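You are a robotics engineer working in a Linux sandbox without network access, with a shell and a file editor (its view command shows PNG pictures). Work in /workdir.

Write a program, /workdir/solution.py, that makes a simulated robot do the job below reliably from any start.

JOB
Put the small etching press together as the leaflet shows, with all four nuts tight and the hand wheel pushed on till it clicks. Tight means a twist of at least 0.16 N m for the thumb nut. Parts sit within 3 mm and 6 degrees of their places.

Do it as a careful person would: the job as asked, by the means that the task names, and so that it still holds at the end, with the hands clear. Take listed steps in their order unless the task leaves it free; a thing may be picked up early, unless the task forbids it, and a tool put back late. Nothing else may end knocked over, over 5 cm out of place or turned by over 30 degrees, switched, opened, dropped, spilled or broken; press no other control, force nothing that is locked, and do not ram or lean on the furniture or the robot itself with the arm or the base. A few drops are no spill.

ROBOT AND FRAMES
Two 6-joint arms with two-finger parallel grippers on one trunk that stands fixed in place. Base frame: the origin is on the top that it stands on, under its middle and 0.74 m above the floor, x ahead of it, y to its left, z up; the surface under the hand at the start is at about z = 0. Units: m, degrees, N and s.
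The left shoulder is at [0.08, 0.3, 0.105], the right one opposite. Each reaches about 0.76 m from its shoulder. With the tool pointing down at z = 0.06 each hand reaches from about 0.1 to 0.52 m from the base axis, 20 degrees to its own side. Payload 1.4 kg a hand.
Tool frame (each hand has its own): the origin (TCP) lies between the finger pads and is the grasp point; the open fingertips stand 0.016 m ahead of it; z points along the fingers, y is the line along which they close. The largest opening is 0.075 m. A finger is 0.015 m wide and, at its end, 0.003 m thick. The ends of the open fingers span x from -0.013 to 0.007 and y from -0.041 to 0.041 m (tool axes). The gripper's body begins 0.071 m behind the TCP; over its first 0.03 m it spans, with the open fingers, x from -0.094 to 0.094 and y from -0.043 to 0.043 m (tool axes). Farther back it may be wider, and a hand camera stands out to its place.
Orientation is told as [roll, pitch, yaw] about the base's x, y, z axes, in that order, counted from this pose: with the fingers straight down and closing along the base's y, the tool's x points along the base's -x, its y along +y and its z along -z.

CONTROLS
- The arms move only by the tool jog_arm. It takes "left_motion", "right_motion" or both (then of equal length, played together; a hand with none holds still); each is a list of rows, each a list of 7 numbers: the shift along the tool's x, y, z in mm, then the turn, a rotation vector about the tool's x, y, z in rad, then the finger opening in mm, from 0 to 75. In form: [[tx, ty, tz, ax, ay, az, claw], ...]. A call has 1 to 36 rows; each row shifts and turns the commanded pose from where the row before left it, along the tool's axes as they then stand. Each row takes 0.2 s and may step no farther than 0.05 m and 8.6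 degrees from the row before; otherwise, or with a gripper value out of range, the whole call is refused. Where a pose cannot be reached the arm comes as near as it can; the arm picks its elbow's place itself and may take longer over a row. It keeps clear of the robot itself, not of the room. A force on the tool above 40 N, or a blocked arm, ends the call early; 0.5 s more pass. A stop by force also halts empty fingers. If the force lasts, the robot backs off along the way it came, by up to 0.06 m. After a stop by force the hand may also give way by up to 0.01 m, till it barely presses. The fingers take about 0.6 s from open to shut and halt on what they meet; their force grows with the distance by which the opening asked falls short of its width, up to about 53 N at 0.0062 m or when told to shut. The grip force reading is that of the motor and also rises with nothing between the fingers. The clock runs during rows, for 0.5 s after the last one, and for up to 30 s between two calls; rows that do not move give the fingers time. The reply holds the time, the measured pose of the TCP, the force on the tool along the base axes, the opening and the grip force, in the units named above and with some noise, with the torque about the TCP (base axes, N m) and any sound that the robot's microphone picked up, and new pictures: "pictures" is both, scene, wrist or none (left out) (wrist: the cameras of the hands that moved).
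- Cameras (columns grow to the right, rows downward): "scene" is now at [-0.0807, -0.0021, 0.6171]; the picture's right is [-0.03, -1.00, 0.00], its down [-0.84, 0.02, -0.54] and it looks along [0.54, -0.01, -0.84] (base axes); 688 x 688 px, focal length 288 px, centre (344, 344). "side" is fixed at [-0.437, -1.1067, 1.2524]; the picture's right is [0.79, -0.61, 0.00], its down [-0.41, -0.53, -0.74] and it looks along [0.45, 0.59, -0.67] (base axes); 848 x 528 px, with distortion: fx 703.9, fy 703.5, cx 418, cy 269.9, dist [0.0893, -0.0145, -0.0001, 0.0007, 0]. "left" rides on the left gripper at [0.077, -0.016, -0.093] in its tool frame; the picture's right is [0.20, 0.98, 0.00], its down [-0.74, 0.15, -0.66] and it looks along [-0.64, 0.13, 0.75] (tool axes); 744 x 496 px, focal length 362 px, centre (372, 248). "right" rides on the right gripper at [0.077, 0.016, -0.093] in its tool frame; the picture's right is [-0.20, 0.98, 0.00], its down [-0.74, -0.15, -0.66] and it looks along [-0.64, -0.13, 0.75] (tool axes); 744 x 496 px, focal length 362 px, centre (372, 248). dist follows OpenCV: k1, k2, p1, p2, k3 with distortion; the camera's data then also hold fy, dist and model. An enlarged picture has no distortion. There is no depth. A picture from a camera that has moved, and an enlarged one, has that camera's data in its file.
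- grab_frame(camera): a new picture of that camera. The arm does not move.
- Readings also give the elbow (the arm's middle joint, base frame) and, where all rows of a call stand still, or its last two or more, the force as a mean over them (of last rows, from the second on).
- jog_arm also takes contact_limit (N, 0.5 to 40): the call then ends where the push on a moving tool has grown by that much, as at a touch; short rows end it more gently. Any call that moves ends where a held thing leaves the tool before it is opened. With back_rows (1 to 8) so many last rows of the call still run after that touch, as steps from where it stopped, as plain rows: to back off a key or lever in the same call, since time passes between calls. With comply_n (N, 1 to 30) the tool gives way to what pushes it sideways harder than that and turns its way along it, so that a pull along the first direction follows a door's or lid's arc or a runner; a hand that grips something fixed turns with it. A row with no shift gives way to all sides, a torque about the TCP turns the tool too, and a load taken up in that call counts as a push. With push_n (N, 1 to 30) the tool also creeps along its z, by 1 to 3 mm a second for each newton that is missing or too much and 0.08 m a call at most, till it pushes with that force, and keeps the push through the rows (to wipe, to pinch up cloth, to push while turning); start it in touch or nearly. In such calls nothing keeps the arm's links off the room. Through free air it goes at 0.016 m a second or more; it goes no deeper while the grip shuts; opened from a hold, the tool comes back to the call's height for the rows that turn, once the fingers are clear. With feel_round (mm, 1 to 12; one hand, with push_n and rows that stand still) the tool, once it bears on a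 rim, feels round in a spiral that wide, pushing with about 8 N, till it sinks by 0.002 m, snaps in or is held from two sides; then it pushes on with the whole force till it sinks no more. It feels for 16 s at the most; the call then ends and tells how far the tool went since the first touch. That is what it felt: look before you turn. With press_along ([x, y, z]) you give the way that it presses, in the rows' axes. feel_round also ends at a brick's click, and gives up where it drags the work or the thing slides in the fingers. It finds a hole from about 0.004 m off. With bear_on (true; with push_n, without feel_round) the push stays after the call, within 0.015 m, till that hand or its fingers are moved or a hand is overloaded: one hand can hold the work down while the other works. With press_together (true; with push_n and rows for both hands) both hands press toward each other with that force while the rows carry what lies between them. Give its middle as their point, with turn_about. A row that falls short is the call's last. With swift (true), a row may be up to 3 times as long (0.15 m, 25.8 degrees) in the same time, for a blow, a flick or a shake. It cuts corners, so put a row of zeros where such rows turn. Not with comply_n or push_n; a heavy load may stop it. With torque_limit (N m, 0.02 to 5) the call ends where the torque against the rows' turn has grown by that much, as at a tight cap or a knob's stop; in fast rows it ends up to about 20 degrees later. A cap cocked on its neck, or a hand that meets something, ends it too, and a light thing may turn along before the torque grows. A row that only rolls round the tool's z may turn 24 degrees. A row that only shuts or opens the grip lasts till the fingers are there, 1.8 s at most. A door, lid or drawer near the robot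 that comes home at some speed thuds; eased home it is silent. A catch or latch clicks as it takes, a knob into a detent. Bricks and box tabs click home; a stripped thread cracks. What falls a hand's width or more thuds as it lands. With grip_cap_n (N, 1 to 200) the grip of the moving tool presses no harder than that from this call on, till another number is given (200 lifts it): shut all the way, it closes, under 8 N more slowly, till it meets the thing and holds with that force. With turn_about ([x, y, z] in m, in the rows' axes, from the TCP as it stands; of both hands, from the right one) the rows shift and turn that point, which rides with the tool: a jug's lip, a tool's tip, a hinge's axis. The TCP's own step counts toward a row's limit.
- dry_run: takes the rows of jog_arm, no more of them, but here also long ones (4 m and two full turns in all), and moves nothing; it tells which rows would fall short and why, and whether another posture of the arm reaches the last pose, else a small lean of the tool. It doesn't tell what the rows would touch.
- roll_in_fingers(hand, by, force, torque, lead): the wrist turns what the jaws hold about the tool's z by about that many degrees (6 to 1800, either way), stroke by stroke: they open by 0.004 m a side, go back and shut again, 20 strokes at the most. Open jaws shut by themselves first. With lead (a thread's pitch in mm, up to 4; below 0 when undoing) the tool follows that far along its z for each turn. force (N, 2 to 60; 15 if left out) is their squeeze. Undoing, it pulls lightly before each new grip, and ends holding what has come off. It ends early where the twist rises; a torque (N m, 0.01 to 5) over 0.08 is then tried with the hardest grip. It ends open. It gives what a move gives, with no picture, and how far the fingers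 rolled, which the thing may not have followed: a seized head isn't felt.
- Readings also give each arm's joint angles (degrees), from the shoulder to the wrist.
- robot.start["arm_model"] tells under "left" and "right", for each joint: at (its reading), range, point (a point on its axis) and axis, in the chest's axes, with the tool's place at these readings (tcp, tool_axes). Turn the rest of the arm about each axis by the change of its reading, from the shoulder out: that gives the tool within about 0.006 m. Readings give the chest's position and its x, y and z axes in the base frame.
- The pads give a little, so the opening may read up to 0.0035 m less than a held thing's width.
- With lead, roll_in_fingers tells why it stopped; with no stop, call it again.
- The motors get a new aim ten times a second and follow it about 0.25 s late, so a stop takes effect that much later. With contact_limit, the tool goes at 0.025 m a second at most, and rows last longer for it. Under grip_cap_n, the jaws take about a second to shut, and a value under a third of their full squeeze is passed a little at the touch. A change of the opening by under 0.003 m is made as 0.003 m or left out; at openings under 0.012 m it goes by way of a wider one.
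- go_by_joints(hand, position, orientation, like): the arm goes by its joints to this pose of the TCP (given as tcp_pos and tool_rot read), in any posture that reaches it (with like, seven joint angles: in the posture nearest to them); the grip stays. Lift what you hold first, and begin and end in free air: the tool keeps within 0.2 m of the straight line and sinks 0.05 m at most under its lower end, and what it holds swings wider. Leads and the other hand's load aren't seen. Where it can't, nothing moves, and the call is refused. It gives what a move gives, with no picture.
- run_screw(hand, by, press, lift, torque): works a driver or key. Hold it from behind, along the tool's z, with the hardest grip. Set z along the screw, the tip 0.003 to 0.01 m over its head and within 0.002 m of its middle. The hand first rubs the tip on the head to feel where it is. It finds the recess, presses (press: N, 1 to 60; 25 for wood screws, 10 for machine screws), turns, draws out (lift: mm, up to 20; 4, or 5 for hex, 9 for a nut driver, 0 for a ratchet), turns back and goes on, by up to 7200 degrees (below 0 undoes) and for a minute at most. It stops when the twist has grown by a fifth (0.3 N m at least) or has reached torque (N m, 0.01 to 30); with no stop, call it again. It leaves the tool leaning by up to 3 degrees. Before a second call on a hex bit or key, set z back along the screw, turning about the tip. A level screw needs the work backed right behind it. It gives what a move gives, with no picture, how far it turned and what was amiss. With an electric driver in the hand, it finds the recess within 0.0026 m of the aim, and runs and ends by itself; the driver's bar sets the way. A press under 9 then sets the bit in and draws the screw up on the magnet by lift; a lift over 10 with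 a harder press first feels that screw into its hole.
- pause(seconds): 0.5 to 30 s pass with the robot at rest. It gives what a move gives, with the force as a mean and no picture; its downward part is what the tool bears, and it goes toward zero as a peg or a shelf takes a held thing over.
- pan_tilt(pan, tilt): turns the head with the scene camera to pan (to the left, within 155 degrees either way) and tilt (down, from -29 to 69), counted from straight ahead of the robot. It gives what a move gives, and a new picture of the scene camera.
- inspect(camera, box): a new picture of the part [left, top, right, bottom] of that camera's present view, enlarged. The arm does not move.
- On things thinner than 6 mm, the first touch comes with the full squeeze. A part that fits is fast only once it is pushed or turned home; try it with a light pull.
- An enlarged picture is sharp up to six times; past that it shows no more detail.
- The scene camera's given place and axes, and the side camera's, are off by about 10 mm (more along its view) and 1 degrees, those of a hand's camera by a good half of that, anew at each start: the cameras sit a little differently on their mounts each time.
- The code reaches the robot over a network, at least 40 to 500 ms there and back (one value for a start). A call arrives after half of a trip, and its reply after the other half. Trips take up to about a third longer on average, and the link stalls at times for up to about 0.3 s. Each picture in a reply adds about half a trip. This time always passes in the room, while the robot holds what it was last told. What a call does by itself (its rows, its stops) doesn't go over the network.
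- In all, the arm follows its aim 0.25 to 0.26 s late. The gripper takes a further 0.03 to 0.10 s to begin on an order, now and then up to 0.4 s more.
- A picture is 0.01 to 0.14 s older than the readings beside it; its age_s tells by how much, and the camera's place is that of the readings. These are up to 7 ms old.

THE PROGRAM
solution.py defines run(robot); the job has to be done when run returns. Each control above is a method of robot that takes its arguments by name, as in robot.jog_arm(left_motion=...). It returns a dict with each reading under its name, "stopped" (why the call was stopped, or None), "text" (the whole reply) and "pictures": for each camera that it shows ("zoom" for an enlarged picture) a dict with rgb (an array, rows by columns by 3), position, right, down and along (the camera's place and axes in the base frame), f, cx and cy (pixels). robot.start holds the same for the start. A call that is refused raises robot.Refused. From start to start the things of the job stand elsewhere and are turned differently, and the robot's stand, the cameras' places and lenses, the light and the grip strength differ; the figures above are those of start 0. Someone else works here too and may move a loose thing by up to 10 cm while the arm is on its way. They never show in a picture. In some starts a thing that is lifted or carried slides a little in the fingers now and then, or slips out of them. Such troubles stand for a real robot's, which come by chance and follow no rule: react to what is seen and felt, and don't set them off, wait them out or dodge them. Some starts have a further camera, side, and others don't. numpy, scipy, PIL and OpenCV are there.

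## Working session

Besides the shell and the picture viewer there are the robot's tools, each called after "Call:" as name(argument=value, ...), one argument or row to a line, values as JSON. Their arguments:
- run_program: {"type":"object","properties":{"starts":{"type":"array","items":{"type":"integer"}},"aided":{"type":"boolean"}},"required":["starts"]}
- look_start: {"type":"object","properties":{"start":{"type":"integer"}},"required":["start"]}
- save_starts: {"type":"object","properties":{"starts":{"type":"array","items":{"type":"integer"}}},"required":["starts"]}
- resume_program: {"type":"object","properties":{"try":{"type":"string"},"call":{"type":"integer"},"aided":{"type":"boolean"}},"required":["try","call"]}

Start 0 reads:
clock: 0.0
left_tcp_pos: [0.3992, 0.2919, 0.1149]
left_tool_rot: [-1.2, 0.0, 0.2]
left_ft_force: [-0.5, 0.5, -0.2]
left_moment: [-0.01, -0.02, 0.04]
left_width: 0.0752
left_grasp_force: 0.0
left_joint angles: [0.7, 24.9, 0.0, 76.4, 78.7, 88.8, 0.9]
left_elbow: [0.1911, 0.2979, 0.3439]
right_tcp_pos: [0.399, -0.2934, 0.1228]
right_tool_rot: [1.0, 0.5, -0.5]
right_ft_force: [-0.6, 0.2, 0.1]
right_moment: [0.03, -0.02, 0.03]
right_width: 0.0752
right_grasp_force: 0.1
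right_joint angles: [0.5, 25.5, 0.0, 73.9, 81.1, 89.0, 1.0]
right_elbow: [0.194, -0.2988, 0.343]
chest position: [-0.0001, -0.0001, 0.105]
chest axes: [[1.0, 0.0, 0.0], [0.0, 1.0, 0.0], [0.0, 0.0, 1.0]]
head pan, tilt: [-1.5, 57.2]
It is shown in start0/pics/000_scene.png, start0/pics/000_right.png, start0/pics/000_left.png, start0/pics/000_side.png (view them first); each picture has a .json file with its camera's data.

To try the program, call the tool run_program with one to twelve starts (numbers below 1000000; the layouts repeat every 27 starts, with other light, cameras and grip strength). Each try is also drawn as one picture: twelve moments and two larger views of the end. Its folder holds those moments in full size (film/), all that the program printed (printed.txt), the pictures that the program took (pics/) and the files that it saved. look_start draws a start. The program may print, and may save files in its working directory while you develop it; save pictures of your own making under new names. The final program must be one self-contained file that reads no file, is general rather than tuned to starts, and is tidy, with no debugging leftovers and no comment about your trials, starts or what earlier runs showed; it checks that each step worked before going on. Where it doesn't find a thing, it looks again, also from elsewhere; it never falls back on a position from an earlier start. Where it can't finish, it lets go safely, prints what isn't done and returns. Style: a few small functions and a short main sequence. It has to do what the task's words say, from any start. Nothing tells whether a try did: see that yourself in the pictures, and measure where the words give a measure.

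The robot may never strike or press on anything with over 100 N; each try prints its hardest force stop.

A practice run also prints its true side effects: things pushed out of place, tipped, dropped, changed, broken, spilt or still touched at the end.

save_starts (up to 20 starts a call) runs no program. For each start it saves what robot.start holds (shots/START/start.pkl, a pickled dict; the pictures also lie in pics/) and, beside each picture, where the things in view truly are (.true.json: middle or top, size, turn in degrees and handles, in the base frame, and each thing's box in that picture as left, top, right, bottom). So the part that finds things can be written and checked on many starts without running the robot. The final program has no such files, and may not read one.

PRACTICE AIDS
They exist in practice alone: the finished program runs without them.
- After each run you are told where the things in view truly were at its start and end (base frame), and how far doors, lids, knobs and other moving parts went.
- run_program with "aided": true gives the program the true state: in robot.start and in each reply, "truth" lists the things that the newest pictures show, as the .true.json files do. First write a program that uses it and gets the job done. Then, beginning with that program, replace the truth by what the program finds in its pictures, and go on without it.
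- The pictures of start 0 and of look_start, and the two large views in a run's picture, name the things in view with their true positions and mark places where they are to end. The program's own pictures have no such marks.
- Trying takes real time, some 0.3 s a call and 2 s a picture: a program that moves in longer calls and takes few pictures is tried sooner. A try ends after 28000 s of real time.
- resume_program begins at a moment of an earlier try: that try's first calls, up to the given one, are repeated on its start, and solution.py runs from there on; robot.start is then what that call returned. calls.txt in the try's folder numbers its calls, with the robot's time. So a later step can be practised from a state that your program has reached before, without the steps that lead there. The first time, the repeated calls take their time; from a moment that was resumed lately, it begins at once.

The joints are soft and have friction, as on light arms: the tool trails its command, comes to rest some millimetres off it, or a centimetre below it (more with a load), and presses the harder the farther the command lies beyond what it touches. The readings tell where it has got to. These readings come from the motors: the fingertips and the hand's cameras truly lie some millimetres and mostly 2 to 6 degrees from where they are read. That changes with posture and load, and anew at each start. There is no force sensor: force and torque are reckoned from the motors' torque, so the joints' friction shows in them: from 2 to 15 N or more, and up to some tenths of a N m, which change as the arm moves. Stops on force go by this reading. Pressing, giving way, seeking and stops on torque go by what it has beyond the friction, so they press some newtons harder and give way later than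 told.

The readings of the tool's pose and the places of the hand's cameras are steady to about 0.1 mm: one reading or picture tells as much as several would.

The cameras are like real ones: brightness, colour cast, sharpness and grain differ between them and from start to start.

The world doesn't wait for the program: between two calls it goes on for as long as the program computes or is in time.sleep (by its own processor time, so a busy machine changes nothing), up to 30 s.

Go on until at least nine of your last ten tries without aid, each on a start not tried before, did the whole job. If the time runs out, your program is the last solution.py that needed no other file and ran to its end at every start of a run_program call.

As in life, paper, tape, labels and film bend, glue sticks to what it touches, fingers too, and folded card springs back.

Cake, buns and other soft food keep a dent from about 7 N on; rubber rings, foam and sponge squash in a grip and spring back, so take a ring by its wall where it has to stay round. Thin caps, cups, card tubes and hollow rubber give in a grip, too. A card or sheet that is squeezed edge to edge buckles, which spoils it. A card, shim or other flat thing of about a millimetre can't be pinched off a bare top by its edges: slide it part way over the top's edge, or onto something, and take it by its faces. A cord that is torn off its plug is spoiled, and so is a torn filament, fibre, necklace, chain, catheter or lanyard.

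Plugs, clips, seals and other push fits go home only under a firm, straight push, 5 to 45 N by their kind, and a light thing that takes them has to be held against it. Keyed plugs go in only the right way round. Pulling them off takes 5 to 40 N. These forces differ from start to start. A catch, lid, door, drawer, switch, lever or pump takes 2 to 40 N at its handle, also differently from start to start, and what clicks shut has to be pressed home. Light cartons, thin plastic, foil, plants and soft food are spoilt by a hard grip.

```bash
cd /workdir && ls -laR . | head -100 && nproc && free -g && python3 -c "import sys; print(sys.version)"
```

```text
.:
total 16
drwxr-xr-x  4 agent agent 4096 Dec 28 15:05 .
drwxr-xr-x 22 root  root  4096 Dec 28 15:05 ..
drwxr-xr-x  2 agent agent 4096 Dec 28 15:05 pics
drwxr-xr-x  3 agent agent 4096 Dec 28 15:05 start0

./pics:
total 8
drwxr-xr-x 2 agent agent 4096 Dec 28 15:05 .
drwxr-xr-x 4 agent agent 4096 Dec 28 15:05 ..

./start0:
total 12
drwxr-xr-x 3 agent agent 4096 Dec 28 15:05 .
drwxr-xr-x 4 agent agent 4096 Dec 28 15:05 ..
drwxr-xr-x 2 agent agent 4096 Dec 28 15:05 pics

./start0/pics:
total 2420
drwxr-xr-x 2 agent agent   4096 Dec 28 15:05 .
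drwxr-xr-x 3 agent agent   4096 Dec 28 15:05 ..
-rw-r--r-- 1 agent agent    199 Jan  1  1970 000_left.json
-rw-r--r-- 1 agent agent 545350 Jan  1  1970 000_left.png
-rw-r--r-- 1 agent agent    200 Jan  1  1970 000_right.json
-rw-r--r-- 1 agent agent 487171 Jan  1  1970 000_right.png
-rw-r--r-- 1 agent agent    200 Jan  1  1970 000_scene.json
-rw-r--r-- 1 agent agent 718905 Jan  1  1970 000_scene.png
-rw-r--r-- 1 agent agent    277 Jan  1  1970 000_side.json
-rw-r--r-- 1 agent agent 692957 Jan  1  1970 000_side.png
2
               total        used        free      shared  buff/cache   available
Mem:               3           0           3           0           0           3
Swap:              0           0           0
3.13.15 (main, Aug  5 2026, 12:25:43) [GCC 15.3.0]
```

View /workdir/start0/pics/000_scene.png

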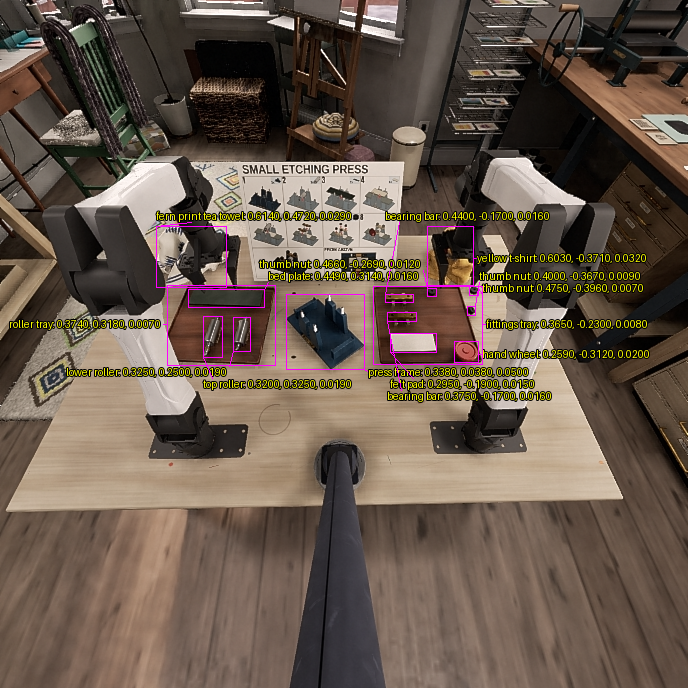

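View /workdir/start0/pics/000_right.png

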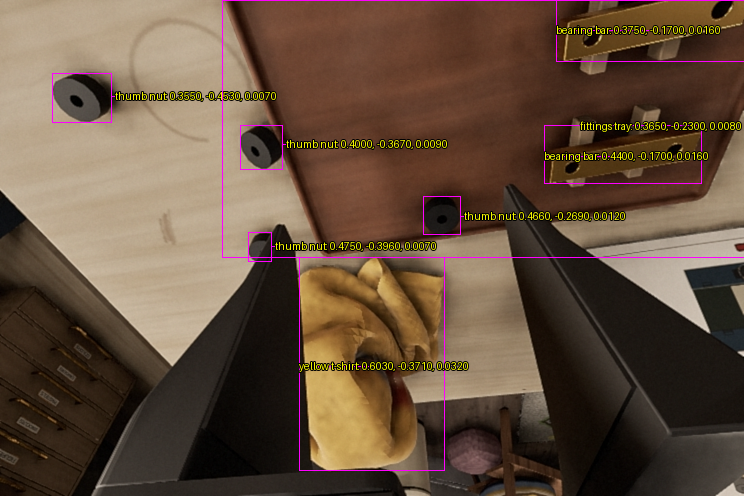

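View /workdir/start0/pics/000_left.png

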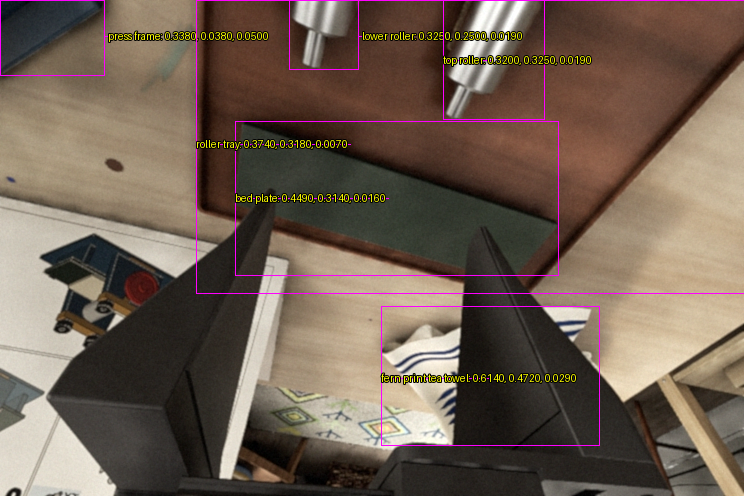

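View /workdir/start0/pics/000_side.png

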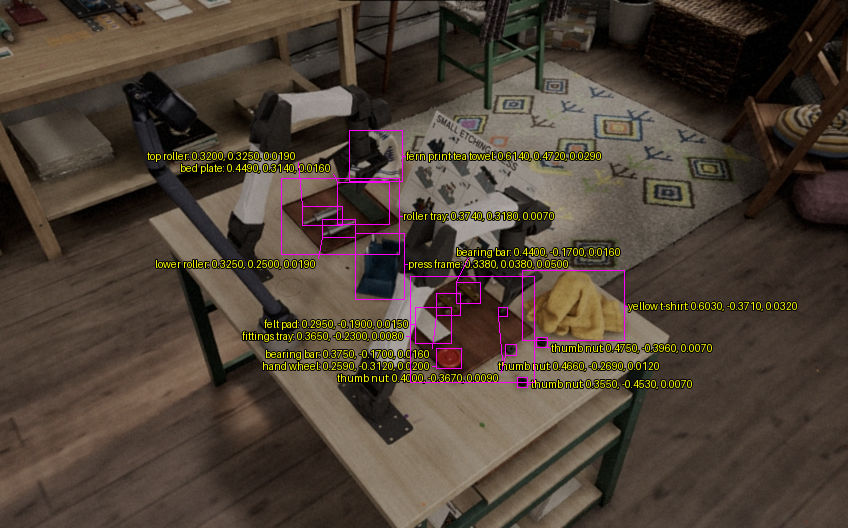

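```bash
cd /workdir && cat start0/pics/*.json && cat > solution.py <<'EOF'
import pickle, numpy as np
from PIL import Image
def run(robot):
    s = robot.start
    for k, v in s.items():
        if k != 'pictures':
            print(k, ':', v)
    print([m for m in dir(robot)])
    boxes = {'leaf':[230,150,410,290], 'l1':[240,170,325,250], 'l2':[320,170,405,250], 'l3':[245,215,325,290], 'l4':[320,215,400,290],
             'frame':[270,275,385,390], 'ltray':[160,270,280,380], 'rtray':[370,270,490,380]}
    for n, b in boxes.items():
        r = robot.inspect(camera='scene', box=b)
        p = r['pictures']['zoom']
        print(n, {k: v for k, v in p.items() if k != 'rgb'}, p['rgb'].shape)
        Image.fromarray(p['rgb']).save(f'z_{n}.png')
    print(r['text'])
    print(r.keys())
EOF
```

```text
{"position": [0.3212, 0.2768, 0.2095], "right": [-0.2067, 0.9782, -0.0209], "down": [0.7387, 0.1701, 0.6523], "along": [0.6416, 0.1193, -0.7576], "f": 362.5, "cx": 372.0, "cy": 248.0, "age_s": 0.109}{"position": [0.3219, -0.2792, 0.2169], "right": [0.2103, 0.9776, 0.0144], "down": [0.7435, -0.1695, 0.6469], "along": [0.6348, -0.1253, -0.7625], "f": 362.5, "cx": 372.0, "cy": 248.0, "age_s": 0.099}{"position": [-0.0807, -0.0021, 0.6171], "right": [-0.0257, -0.9997, 0.0], "down": [-0.8398, 0.0216, -0.5424], "along": [0.5422, -0.014, -0.8401], "f": 288.4, "cx": 344.0, "cy": 344.0, "age_s": 0.103}{"position": [-0.437, -1.1067, 1.2524], "right": [0.791, -0.6118, 0.0], "down": [-0.4093, -0.5293, -0.7432], "along": [0.4547, 0.5879, -0.6691], "f": 703.9, "cx": 418.0, "cy": 269.9, "fy": 703.5, "dist": [0.0893, -0.0145, -0.0001, 0.0007, 0], "model": "radial", "age_s": 0.114}
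```

Call:
run_program(
  starts=[0],
  aided=true,
)

```text
start 0: the program ran to its end; ended at 5 s after 8 calls; force stops 0; side effects: none; picture: runs/001_start0/film.png
truly, at the start (base frame, m): press frame middle [0.338, 0.038, 0.05], turned -142.0 degrees; lower roller middle [0.325, 0.25, 0.019], turned -93.0 degrees; bed plate middle [0.449, 0.314, 0.016], turned -93.0 degrees; felt pad middle [0.295, -0.19, 0.015], turned -90.0 degrees; top roller middle [0.32, 0.325, 0.019], turned -93.0 degrees; bearing bar middle [0.375, -0.17, 0.016], turned -90.0 degrees; bearing bar middle [0.44, -0.17, 0.016], turned -90.0 degrees; thumb nut middle [0.475, -0.396, 0.007], turned -137.0 degrees; thumb nut middle [0.355, -0.453, 0.007], turned 162.0 degrees; thumb nut middle [0.466, -0.269, 0.012], turned -141.0 degrees; thumb nut middle [0.4, -0.367, 0.009], turned 139.0 degrees; hand wheel middle [0.259, -0.312, 0.02], turned -92.0 degrees; roller tray middle [0.374, 0.318, 0.007], turned -93.0 degrees; fittings tray middle [0.365, -0.23, 0.008], turned -90.0 degrees; yellow t-shirt middle [0.603, -0.371, 0.032], its own corners (two of the hem, then the upper outer ends) [[0.524, -0.375, 0.001], [0.596, -0.367, 0.001], [0.652, -0.469, 0.001], [0.548, -0.294, 0.001]], the middle of its top edge [0.687, -0.393, 0.005], 21% lying open; fern print tea towel middle [0.614, 0.472, 0.029], its own corners [[0.506, 0.504, 0.001], [0.582, 0.408, 0.001], [0.649, 0.411, 0.001], [0.599, 0.562, 0.001]], 22% lying open
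truly, at the end (base frame, m): press frame middle [0.338, 0.038, 0.05], turned -142.0 degrees; lower roller middle [0.325, 0.25, 0.019], turned -93.0 degrees; bed plate middle [0.449, 0.314, 0.016], turned -93.0 degrees; felt pad middle [0.295, -0.19, 0.015], turned -90.0 degrees; top roller middle [0.32, 0.325, 0.019], turned -93.0 degrees; bearing bar middle [0.375, -0.17, 0.016], turned -90.0 degrees; bearing bar middle [0.44, -0.17, 0.016], turned -90.0 degrees; thumb nut middle [0.475, -0.396, 0.007], turned -137.0 degrees; thumb nut middle [0.355, -0.453, 0.007], turned 162.0 degrees; thumb nut middle [0.466, -0.269, 0.012], turned -141.0 degrees; thumb nut middle [0.4, -0.367, 0.009], turned 139.0 degrees; hand wheel middle [0.259, -0.312, 0.02], turned -92.0 degrees; roller tray middle [0.374, 0.318, 0.007], turned -93.0 degrees; fittings tray middle [0.365, -0.23, 0.008], turned -90.0 degrees; yellow t-shirt middle [0.603, -0.371, 0.032], its own corners (two of the hem, then the upper outer ends) [[0.524, -0.375, 0.001], [0.596, -0.367, 0.001], [0.652, -0.469, 0.001], [0.548, -0.294, 0.001]], the middle of its top edge [0.687, -0.393, 0.005], 21% lying open; fern print tea towel middle [0.614, 0.472, 0.029], its own corners [[0.506, 0.504, 0.001], [0.582, 0.408, 0.001], [0.649, 0.411, 0.001], [0.599, 0.562, 0.001]], 22% lying open
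', '__getstate__', '__gt__', '__hash__', '__init__', '__init_subclass__', '__le__', '__lt__', '__module__', '__ne__', '__new__', '__reduce__', '__reduce_ex__', '__repr__', '__setattr__', '__sizeof__', '__static_attributes__', '__str__', '__subclasshook__', '__weakref__', '_answer', '_n', 'start']
leaf {'position': array([-0.0807, -0.0021,  0.6171]), 'right': array([-0.0257, -0.9997,  0.    ]), 'down': array([-0.8398,  0.0216, -0.5424]), 'along': array([ 0.5422, -0.014 , -0.8401]), 'f': 1102.4, 'cx': 435.7, 'cy': 818.0, 'age_s': 0.107} (688, 688, 3)
l1 {'position': array([-0.0807, -0.0021,  0.6171]), 'right': array([-0.0257, -0.9997,  0.    ]), 'down': array([-0.8398,  0.0216, -0.5424]), 'along': array([ 0.5422, -0.014 , -0.8401]), 'f': 2334.4, 'cx': 841.8, 'cy': 1428.6, 'age_s': 0.079} (688, 688, 3)
l2 {'position': array([-0.0807, -0.0021,  0.6171]), 'right': array([-0.0257, -0.9997,  0.    ]), 'down': array([-0.8398,  0.0216, -0.5424]), 'along': array([ 0.5422, -0.014 , -0.8401]), 'f': 2334.4, 'cx': 194.3, 'cy': 1428.6, 'age_s': 0.085} (688, 688, 3)
l3 {'position': array([-0.0807, -0.0021,  0.6171]), 'right': array([-0.0257, -0.9997,  0.    ]), 'down': array([-0.8398,  0.0216, -0.5424]), 'along': array([ 0.5422, -0.014 , -0.8401]), 'f': 2480.3, 'cx': 851.4, 'cy': 1130.9, 'age_s': 0.09} (688, 688, 3)
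l4 {'position': array([-0.0807, -0.0021,  0.6171]), 'right': array([-0.0257, -0.9997,  0.    ]), 'down': array([-0.8398,  0.0216, -0.5424]), 'along': array([ 0.5422, -0.014 , -0.8401]), 'f': 2480.3, 'cx': 206.4, 'cy': 1130.9, 'age_s': 0.096} (688, 688, 3)
frame {'position': array([-0.0807, -0.0021,  0.6171]), 'right': array([-0.0257, -0.9997,  0.    ]), 'down': array([-0.8398,  0.0216, -0.5424]), 'along': array([ 0.5422, -0.014 , -0.8401]), 'f': 1725.4, 'cx': 442.7, 'cy': 412.8, 'age_s': 0.108} (688, 688, 3)
ltray {'position': array([-0.0807, -0.0021,  0.6171]), 'right': array([-0.0257, -0.9997,  0.    ]), 'down': array([-0.8398,  0.0216, -0.5424]), 'along': array([ 0.5422, -0.014 , -0.8401]), 'f': 1653.5, 'cx': 1054.9, 'cy': 452.9, 'age_s': 0.098} (688, 688, 3)
rtray {'position': array([-0.0807, -0.0021,  0.6171]), 'right': array([-0.0257, -0.9997,  0.    ]), 'down': array([-0.8398,  0.0216, -0.5424]), 'along': array([ 0.5422, -0.014 , -0.8401]), 'f': 1653.5, 'cx': -149.1, 'cy': 452.9, 'age_s': 0.11} (688, 688, 3)
5.73 times; it has an f, cx and cy of its own
dict_keys(['stopped', 'text', '5.73 times; it has an f, cx and cy of its own', 'truth', 'pictures'])
```

Call:
save_starts(
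  starts=[0,1,2,3,4,5,6,7,8,9,10,11,12,13],
)

```text
shots/0: start.pkl, pics/000_scene.true.json, pics/000_right.true.json, pics/000_left.true.json, pics/000_side.true.json
shots/1: start.pkl, pics/000_scene.true.json, pics/000_right.true.json, pics/000_left.true.json, pics/000_side.true.json
shots/2: start.pkl, pics/000_scene.true.json, pics/000_right.true.json, pics/000_left.true.json, pics/000_side.true.json
shots/3: start.pkl, pics/000_scene.true.json, pics/000_right.true.json, pics/000_left.true.json, pics/000_side.true.json
shots/4: start.pkl, pics/000_scene.true.json, pics/000_right.true.json, pics/000_left.true.json, pics/000_side.true.json
shots/5: start.pkl, pics/000_scene.true.json, pics/000_right.true.json, pics/000_left.true.json, pics/000_side.true.json
shots/6: start.pkl, pics/000_scene.true.json, pics/000_right.true.json, pics/000_left.true.json, pics/000_side.true.json
shots/7: start.pkl, pics/000_scene.true.json, pics/000_right.true.json, pics/000_left.true.json, pics/000_side.true.json
shots/8: start.pkl, pics/000_scene.true.json, pics/000_right.true.json, pics/000_left.true.json, pics/000_side.true.json
shots/9: start.pkl, pics/000_scene.true.json, pics/000_right.true.json, pics/000_left.true.json, pics/000_side.true.json
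shots/10: start.pkl, pics/000_scene.true.json, pics/000_right.true.json, pics/000_left.true.json, pics/000_side.true.json
shots/11: start.pkl, pics/000_scene.true.json, pics/000_right.true.json, pics/000_left.true.json, pics/000_side.true.json
shots/12: start.pkl, pics/000_scene.true.json, pics/000_right.true.json, pics/000_left.true.json, pics/000_side.true.json
shots/13: start.pkl, pics/000_scene.true.json, pics/000_right.true.json, pics/000_left.true.json, pics/000_side.true.json
```

```bash
cd /workdir && ls -R runs/001_start0 | head -60; cat runs/001_start0/printed.txt | cut -c1-6000 | head -40; cat shots/0/pics/000_scene.true.json
```

```text
runs/001_start0:
calls.txt
film
film.png
pics
printed.txt
solution.py
z_frame.png
z_l1.png
z_l2.png
z_l3.png
z_l4.png
z_leaf.png
z_ltray.png
z_rtray.png

runs/001_start0/film:
00_0s.png
01_0s.png
02_0s.png
03_0s.png
04_0s.png
05_0s.png
06_5s.png
07_5s.png
08_5s.png
09_5s.png
10_5s.png
11_5s.png

runs/001_start0/pics:
000_left.json
000_left.png
000_right.json
000_right.png
000_scene.json
000_scene.png
000_side.json
000_side.png
001_zoom.json
001_zoom.png
002_zoom.json
002_zoom.png
003_zoom.json
003_zoom.png
004_zoom.json
004_zoom.png
005_zoom.json
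005_zoom.png
006_zoom.json
006_zoom.png
007_zoom.json
007_zoom.png
008_zoom.json
008_zoom.png
stopped : None
text : clock: 0.0
left_tcp_pos: [0.3992, 0.2919, 0.1149]
left_tool_rot: [-1.2, 0.0, 0.2]
left_ft_force: [-0.5, 0.5, -0.2]
left_moment: [-0.01, -0.02, 0.04]
left_width: 0.0752
left_grasp_force: 0.0
left_joint angles: [0.7, 24.9, 0.0, 76.4, 78.7, 88.8, 0.9]
left_elbow: [0.1911, 0.2979, 0.3439]
right_tcp_pos: [0.399, -0.2934, 0.1228]
right_tool_rot: [1.0, 0.5, -0.5]
right_ft_force: [-0.6, 0.2, 0.1]
right_moment: [0.03, -0.02, 0.03]
right_width: 0.0752
right_grasp_force: 0.1
right_joint angles: [0.5, 25.5, 0.0, 73.9, 81.1, 89.0, 1.0]
right_elbow: [0.194, -0.2988, 0.343]
chest position: [-0.0001, -0.0001, 0.105]
chest axes: [[1.0, 0.0, 0.0], [0.0, 1.0, 0.0], [0.0, 0.0, 1.0]]
head pan, tilt: [-1.5, 57.2]
clock : 0.0
left_tcp_pos : [0.3992, 0.2919, 0.1149]
left_tool_rot : [-1.2, 0.0, 0.2]
left_ft_force : [-0.5, 0.5, -0.2]
left_moment : [-0.01, -0.02, 0.04]
left_width : 0.0752
left_grasp_force : 0.0
left_joint angles : [0.7, 24.9, 0.0, 76.4, 78.7, 88.8, 0.9]
left_elbow : [0.1911, 0.2979, 0.3439]
right_tcp_pos : [0.399, -0.2934, 0.1228]
right_tool_rot : [1.0, 0.5, -0.5]
right_ft_force : [-0.6, 0.2, 0.1]
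right_moment : [0.03, -0.02, 0.03]
right_width : 0.0752
right_grasp_force : 0.1
right_joint angles : [0.5, 25.5, 0.0, 73.9, 81.1, 89.0, 1.0]
right_elbow : [0.194, -0.2988, 0.343]
chest position : [-0.0001, -0.0001, 0.105]
chest axes : [[1.0, 0.0, 0.0], [0.0, 1.0, 0.0], [0.0, 0.0, 1.0]]
{"time_s": 0.0, "things": [{"name": "press frame", "centre": [0.338, 0.038, 0.05], "size": [0.2, 0.11, 0.1], "yaw": -142.0, "tilt": 0, "foot_top_z": [0.0, 0.1], "box": [286, 294, 364, 369]}, {"name": "lower roller", "centre": [0.325, 0.25, 0.019], "size": [0.028, 0.028, 0.102], "yaw": -93.0, "tilt": 90, "foot_top_z": [0.005, 0.033], "box": [233, 317, 250, 351]}, {"name": "bed plate", "centre": [0.449, 0.314, 0.016], "size": [0.2, 0.056, 0.006], "yaw": -93.0, "tilt": 0, "foot_top_z": [0.013, 0.019], "box": [188, 289, 264, 307]}, {"name": "felt pad", "centre": [0.295, -0.19, 0.015], "size": [0.11, 0.052, 0.004], "yaw": -90.0, "tilt": 0, "foot_top_z": [0.013, 0.017], "box": [390, 333, 436, 352]}, {"name": "top roller", "centre": [0.32, 0.325, 0.019], "size": [0.028, 0.028, 0.121], "yaw": -93.0, "tilt": 90, "foot_top_z": [0.005, 0.033], "box": [203, 316, 222, 357]}, {"name": "bearing bar", "centre": [0.375, -0.17, 0.016], "size": [0.074, 0.016, 0.019], "yaw": -90.0, "tilt": 0, "foot_top_z": [0.007, 0.026], "box": [387, 312, 416, 321]}, {"name": "bearing bar", "centre": [0.44, -0.17, 0.016], "size": [0.074, 0.016, 0.019], "yaw": -90.0, "tilt": 0, "foot_top_z": [0.007, 0.026], "box": [385, 294, 413, 302]}, {"name": "thumb nut", "centre": [0.475, -0.396, 0.007], "size": [0.023, 0.023, 0.014], "yaw": -137.0, "tilt": 0, "foot_top_z": [0.0, 0.014], "box": [469, 286, 478, 295]}, {"name": "thumb nut", "centre": [0.355, -0.453, 0.007], "size": [0.023, 0.023, 0.014], "yaw": 162.0, "tilt": 0, "foot_top_z":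 [0.0, 0.014]}, {"name": "thumb nut", "centre": [0.466, -0.269, 0.012], "size": [0.023, 0.023, 0.014], "yaw": -141.0, "tilt": 0, "foot_top_z": [0.005, 0.019], "box": [427, 288, 436, 296]}, {"name": "thumb nut", "centre": [0.4, -0.367, 0.009], "size": [0.023, 0.023, 0.014], "yaw": 139.0, "tilt": 30, "foot_top_z": [-0.005, 0.024], "box": [467, 306, 475, 315]}, {"name": "hand wheel", "centre": [0.259, -0.312, 0.02], "size": [0.056, 0.056, 0.029], "yaw": -92.0, "tilt": 0, "foot_top_z": [0.005, 0.034], "box": [454, 341, 478, 362]}, {"name": "roller tray", "centre": [0.374, 0.318, 0.007], "size": [0.255, 0.25, 0.013], "yaw": -93.0, "tilt": 0, "foot_top_z": [0.0, 0.013], "box": [167, 285, 275, 365]}, {"name": "fittings tray", "centre": [0.365, -0.23, 0.008], "size": [0.255, 0.25, 0.016], "yaw": -90.0, "tilt": 0, "foot_top_z": [0.0, 0.016], "box": [373, 286, 482, 364]}, {"name": "yellow t-shirt", "centre": [0.603, -0.371, 0.032], "corners": [[0.702, -0.415, 0.002], [0.532, -0.271, 0.004], [0.502, -0.32, 0.004], [0.65, -0.488, 0.008]], "top_z": 0.111, "own_corners": [[0.524, -0.375, 0.001], [0.596, -0.367, 0.001], [0.652, -0.469, 0.001], [0.548, -0.294, 0.001]], "lies_open": 0.21, "neck": [0.687, -0.393, 0.005], "box": [427, 226, 473, 285]}, {"name": "fern print tea towel", "centre": [0.614, 0.472, 0.029], "corners": [[0.698, 0.459, 0.003], [0.674, 0.566, 0.001], [0.506, 0.504, 0.001], [0.615, 0.352, 0.001]], "top_z": 0.107, "own_corners": [[0.506, 0.504, 0.001], [0.582, 0.408, 0.001], [0.649, 0.411, 0.001], [0.599, 0.562, 0.001]], "lies_open": 0.22, "box": [156, 226, 226, 287]}]}
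```

View /workdir/runs/001_start0/z_leaf.png

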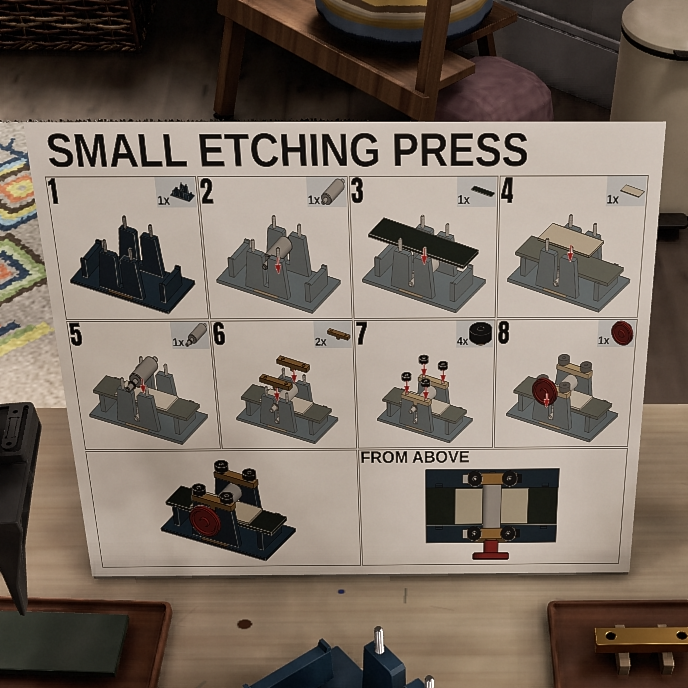

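View /workdir/runs/001_start0/z_l1.png

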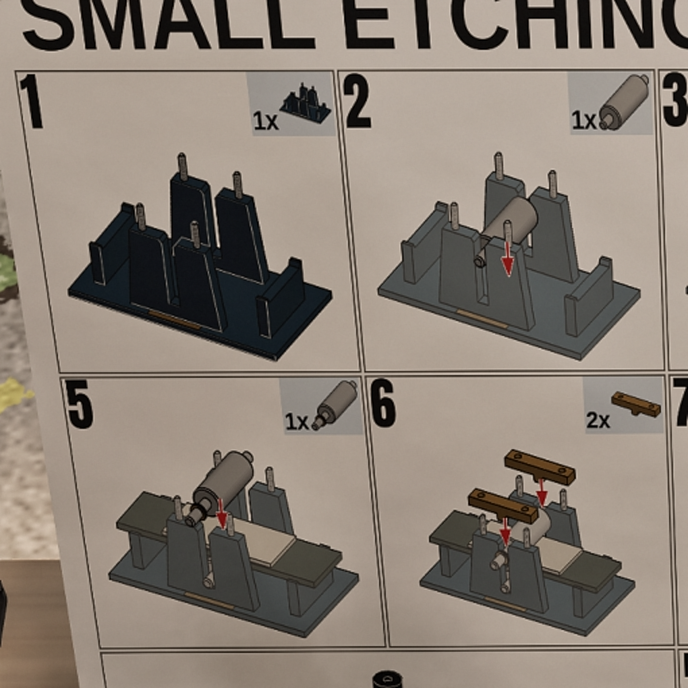

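View /workdir/runs/001_start0/z_l2.png

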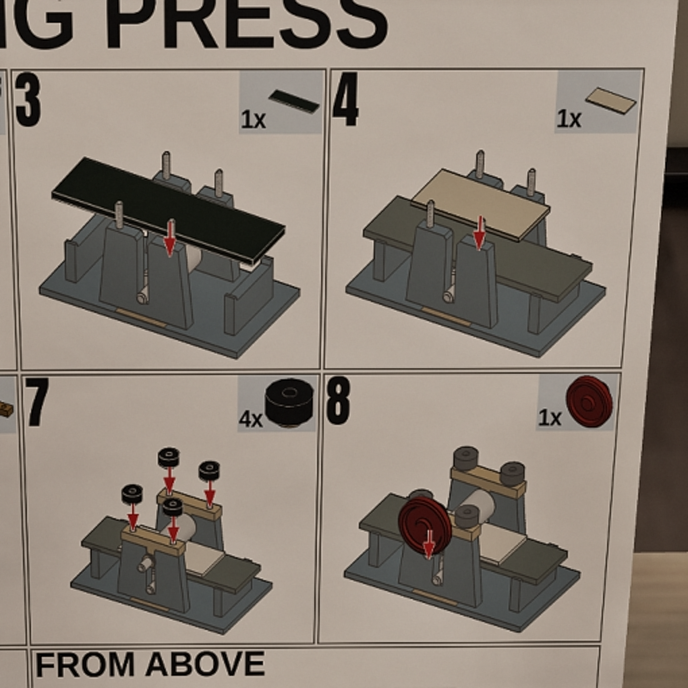

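View /workdir/runs/001_start0/z_l3.png

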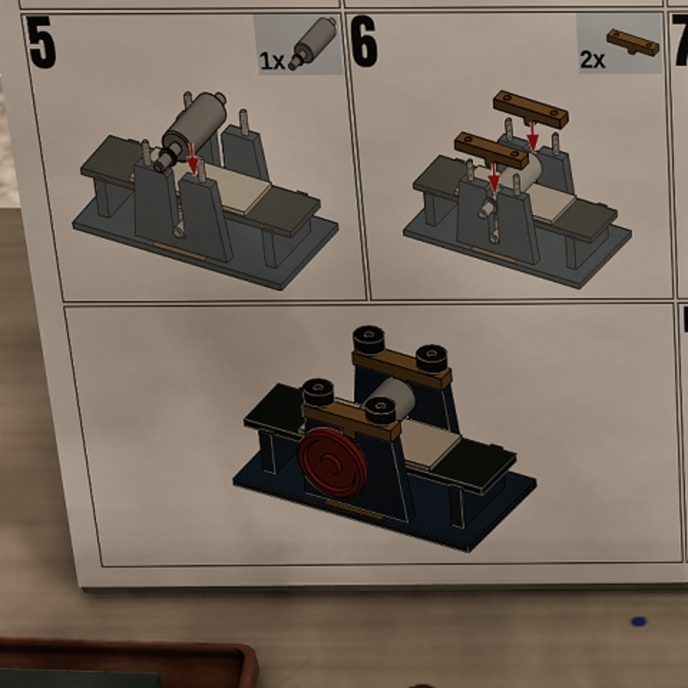

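View /workdir/runs/001_start0/z_l4.png

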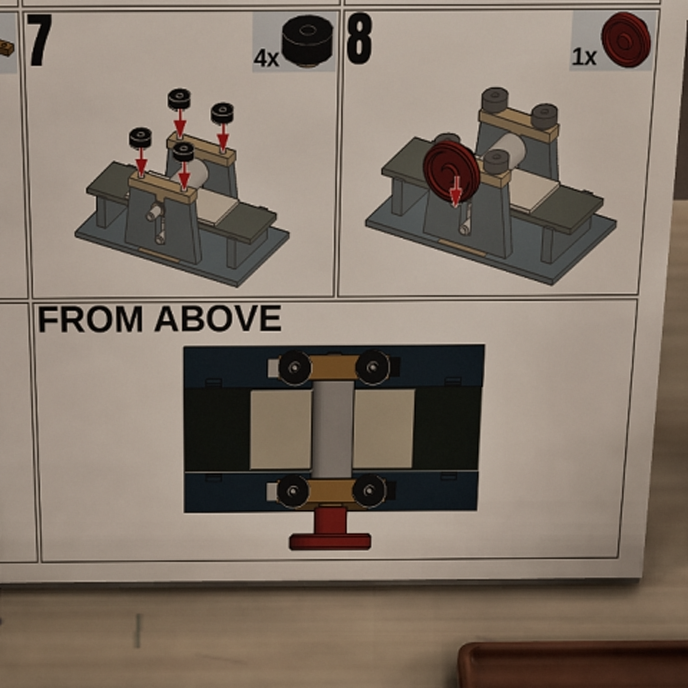

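View /workdir/runs/001_start0/z_frame.png

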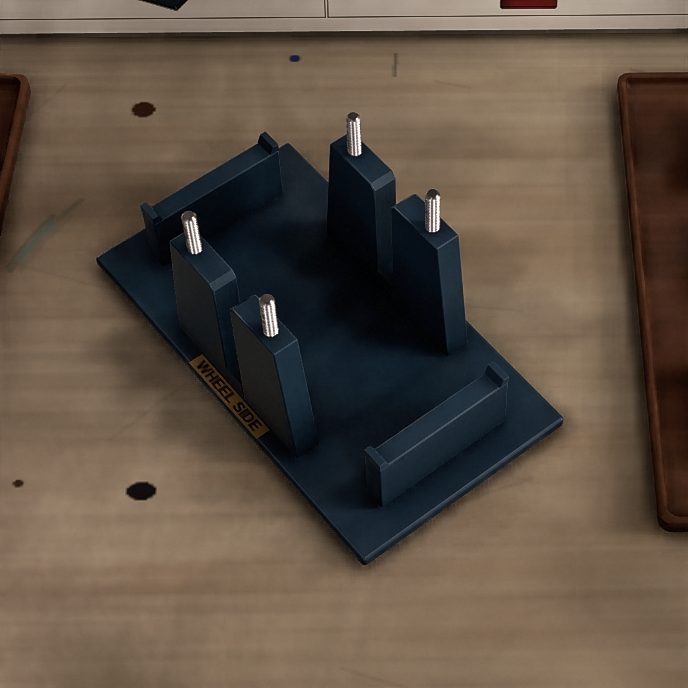

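View /workdir/runs/001_start0/z_ltray.png

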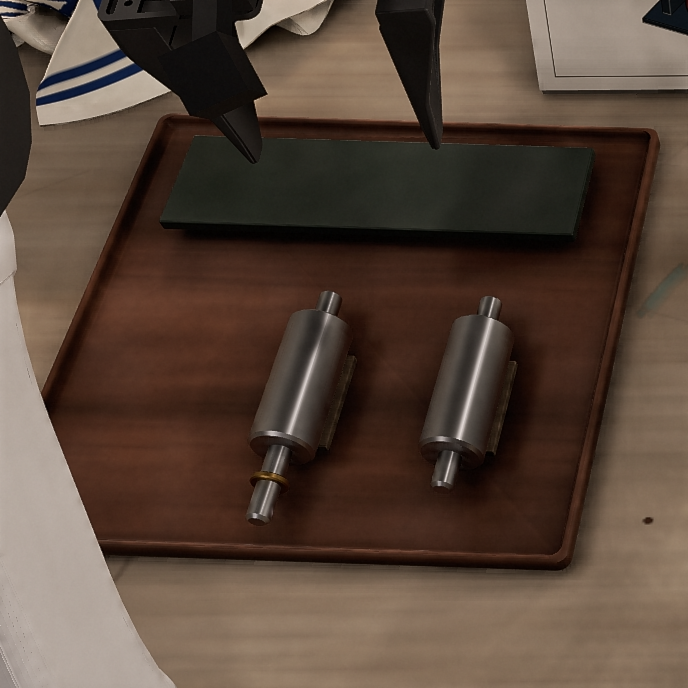

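View /workdir/runs/001_start0/z_rtray.png

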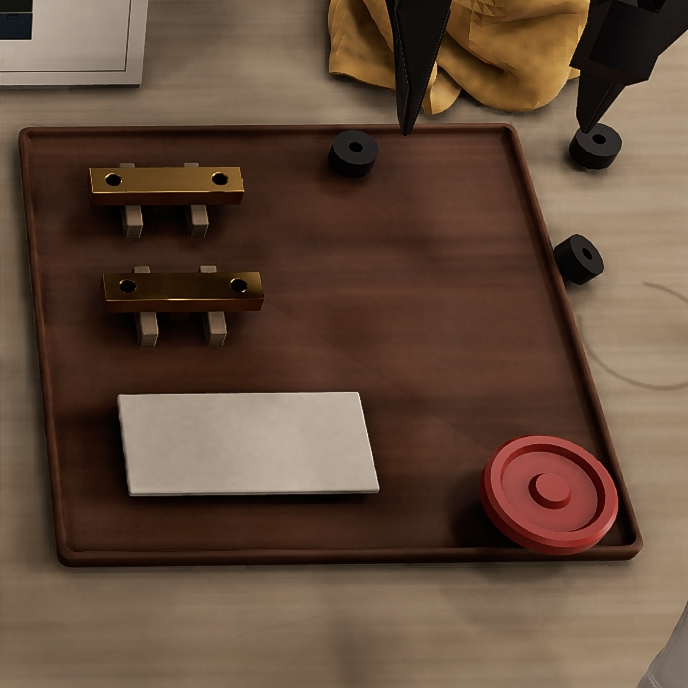

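```bash
cd /workdir; sed -n 41,60p runs/001_start0/printed.txt | grep -v '^truth' | cut -c1-3000 | head -8; cat runs/001_start0/calls.txt
```

```text
head pan, tilt : [-1.5, 57.2]
arm_model : {'left': {'at': [0.7, 24.92, 0.0, 76.38, 78.71, 88.82, 0.87], 'range': [[-148.0, 173.0], [-88.0, 118.0], [0.0, 0.0], [2.0, 175.0], [-88.0, 88.0], [2.0, 178.0], [-118.0, 118.0]], 'point': [[0.06, 0.3, -0.0409], [0.08, 0.2997, 0.0], [0.08, 0.2997, 0.0], [0.1912, 0.2984, 0.2395], [0.4432, 0.2953, 0.2503], [0.4827, 0.2948, 0.1763], [0.4432, 0.2946, 0.141]], 'axis': [[0.0, 0.0, -1.0], [0.0123, 0.9999, 0.0], [0.0, 0.0, 0.0], [0.0123, 0.9999, 0.0], [0.0123, 0.9999, 0.0], [0.9999, -0.0123, -0.0001], [0.0003, 0.0205, 0.9998]], 'slides': [False, False, False, False, False, False, False], 'tcp': [0.3992, 0.2918, 0.0101], 'tool_axes': [[-1.0, -0.003, 0.0004], [-0.003, 0.9998, -0.0205], [-0.0003, -0.0205, -0.9998]]}, 'right': {'at': [0.49, 25.48, 0.0, 73.91, 81.1, 88.97, 0.98], 'range': [[-148.0, 173.0], [-88.0, 118.0], [0.0, 0.0], [2.0, 175.0], [-88.0, 88.0], [2.0, 178.0], [-118.0, 118.0]], 'point': [[0.06, -0.3, -0.0409], [0.08, -0.2998, 0.0], [0.08, -0.2998, 0.0], [0.1936, -0.2988, 0.2384], [0.4451, -0.2967, 0.2576], [0.4839, -0.2964, 0.1832], [0.4441, -0.2961, 0.1483]], 'axis': [[0.0, 0.0, 1.0], [-0.0085, 1.0, 0.0], [0.0, 0.0, 0.0], [-0.0085, 1.0, 0.0], [-0.0085, 1.0, 0.0], [-0.9999, -0.0085, 0.0085], [-0.0087, 0.0178, -0.9998]], 'slides': [False, False, False, False, False, False, False], 'tcp': [0.399, -0.2934, 0.0177], 'tool_axes': [[-0.9999, 0.0086, 0.0088], [0.0088, 0.9998, 0.0178], [-0.0087, 0.0178, -0.9998]]}}
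['Refused', '__class__', '__delattr__', '__dict__', '__dir__', '__doc__', '__eq__', '__firstlineno__', '__format__', '__ge__', '__getattr__', '__getattribute__', '__getstate__', '__gt__', '__hash__', '__init__', '__init_subclass__', '__le__', '__lt__', '__module__', '__ne__', '__new__', '__reduce__', '__reduce_ex__', '__repr__', '__setattr__', '__sizeof__', '__static_attributes__', '__str__', '__subclasshook__', '__weakref__', '_answer', '_n', 'start']
leaf {'position': array([-0.0807, -0.0021,  0.6171]), 'right': array([-0.0257, -0.9997,  0.    ]), 'down': array([-0.8398,  0.0216, -0.5424]), 'along': array([ 0.5422, -0.014 , -0.8401]), 'f': 1102.4, 'cx': 435.7, 'cy': 818.0, 'age_s': 0.107} (688, 688, 3)
l1 {'position': array([-0.0807, -0.0021,  0.6171]), 'right': array([-0.0257, -0.9997,  0.    ]), 'down': array([-0.8398,  0.0216, -0.5424]), 'along': array([ 0.5422, -0.014 , -0.8401]), 'f': 2334.4, 'cx': 841.8, 'cy': 1428.6, 'age_s': 0.079} (688, 688, 3)
l2 {'position': array([-0.0807, -0.0021,  0.6171]), 'right': array([-0.0257, -0.9997,  0.    ]), 'down': array([-0.8398,  0.0216, -0.5424]), 'along': array([ 0.5422, -0.014 , -0.8401]), 'f': 2334.4, 'cx': 194.3, 'cy': 1428.6, 'age_s': 0.085} (688, 688, 3)
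l3 {'position': array([-0.0807, -0.0021,  0.6171]), 'right': array([-0.0257, -0.9997,  0.    ]), 'down': array([-0.8398,  0.0216, -0.5424]), 'along': array([ 0.5422, -0.014 , -0.8401]), 'f': 2480.3, 'cx': 851.4, 'cy': 1130.9, 'age_s': 0.09} (688, 688, 3)
l4 {'position': array([-0.0807, -0.0021,  0.6171]), 'right': array([-0.0257, -0.9997,  0.    ]), 'down': array([-0.8398,  0.0216, -0.5424]), 'along': array([ 0.5422, -0.014 , -0.8401]), 'f': 2480.3, 'cx': 206.4, 'cy': 1130.9, 'age_s': 0.096} (688, 688, 3)
1 0.2 s inspect
2 0.7 s inspect
3 1.3 s inspect
4 1.9 s inspect
5 2.5 s inspect
6 3.1 s inspect
7 3.8 s inspect
8 4.5 s inspect
```

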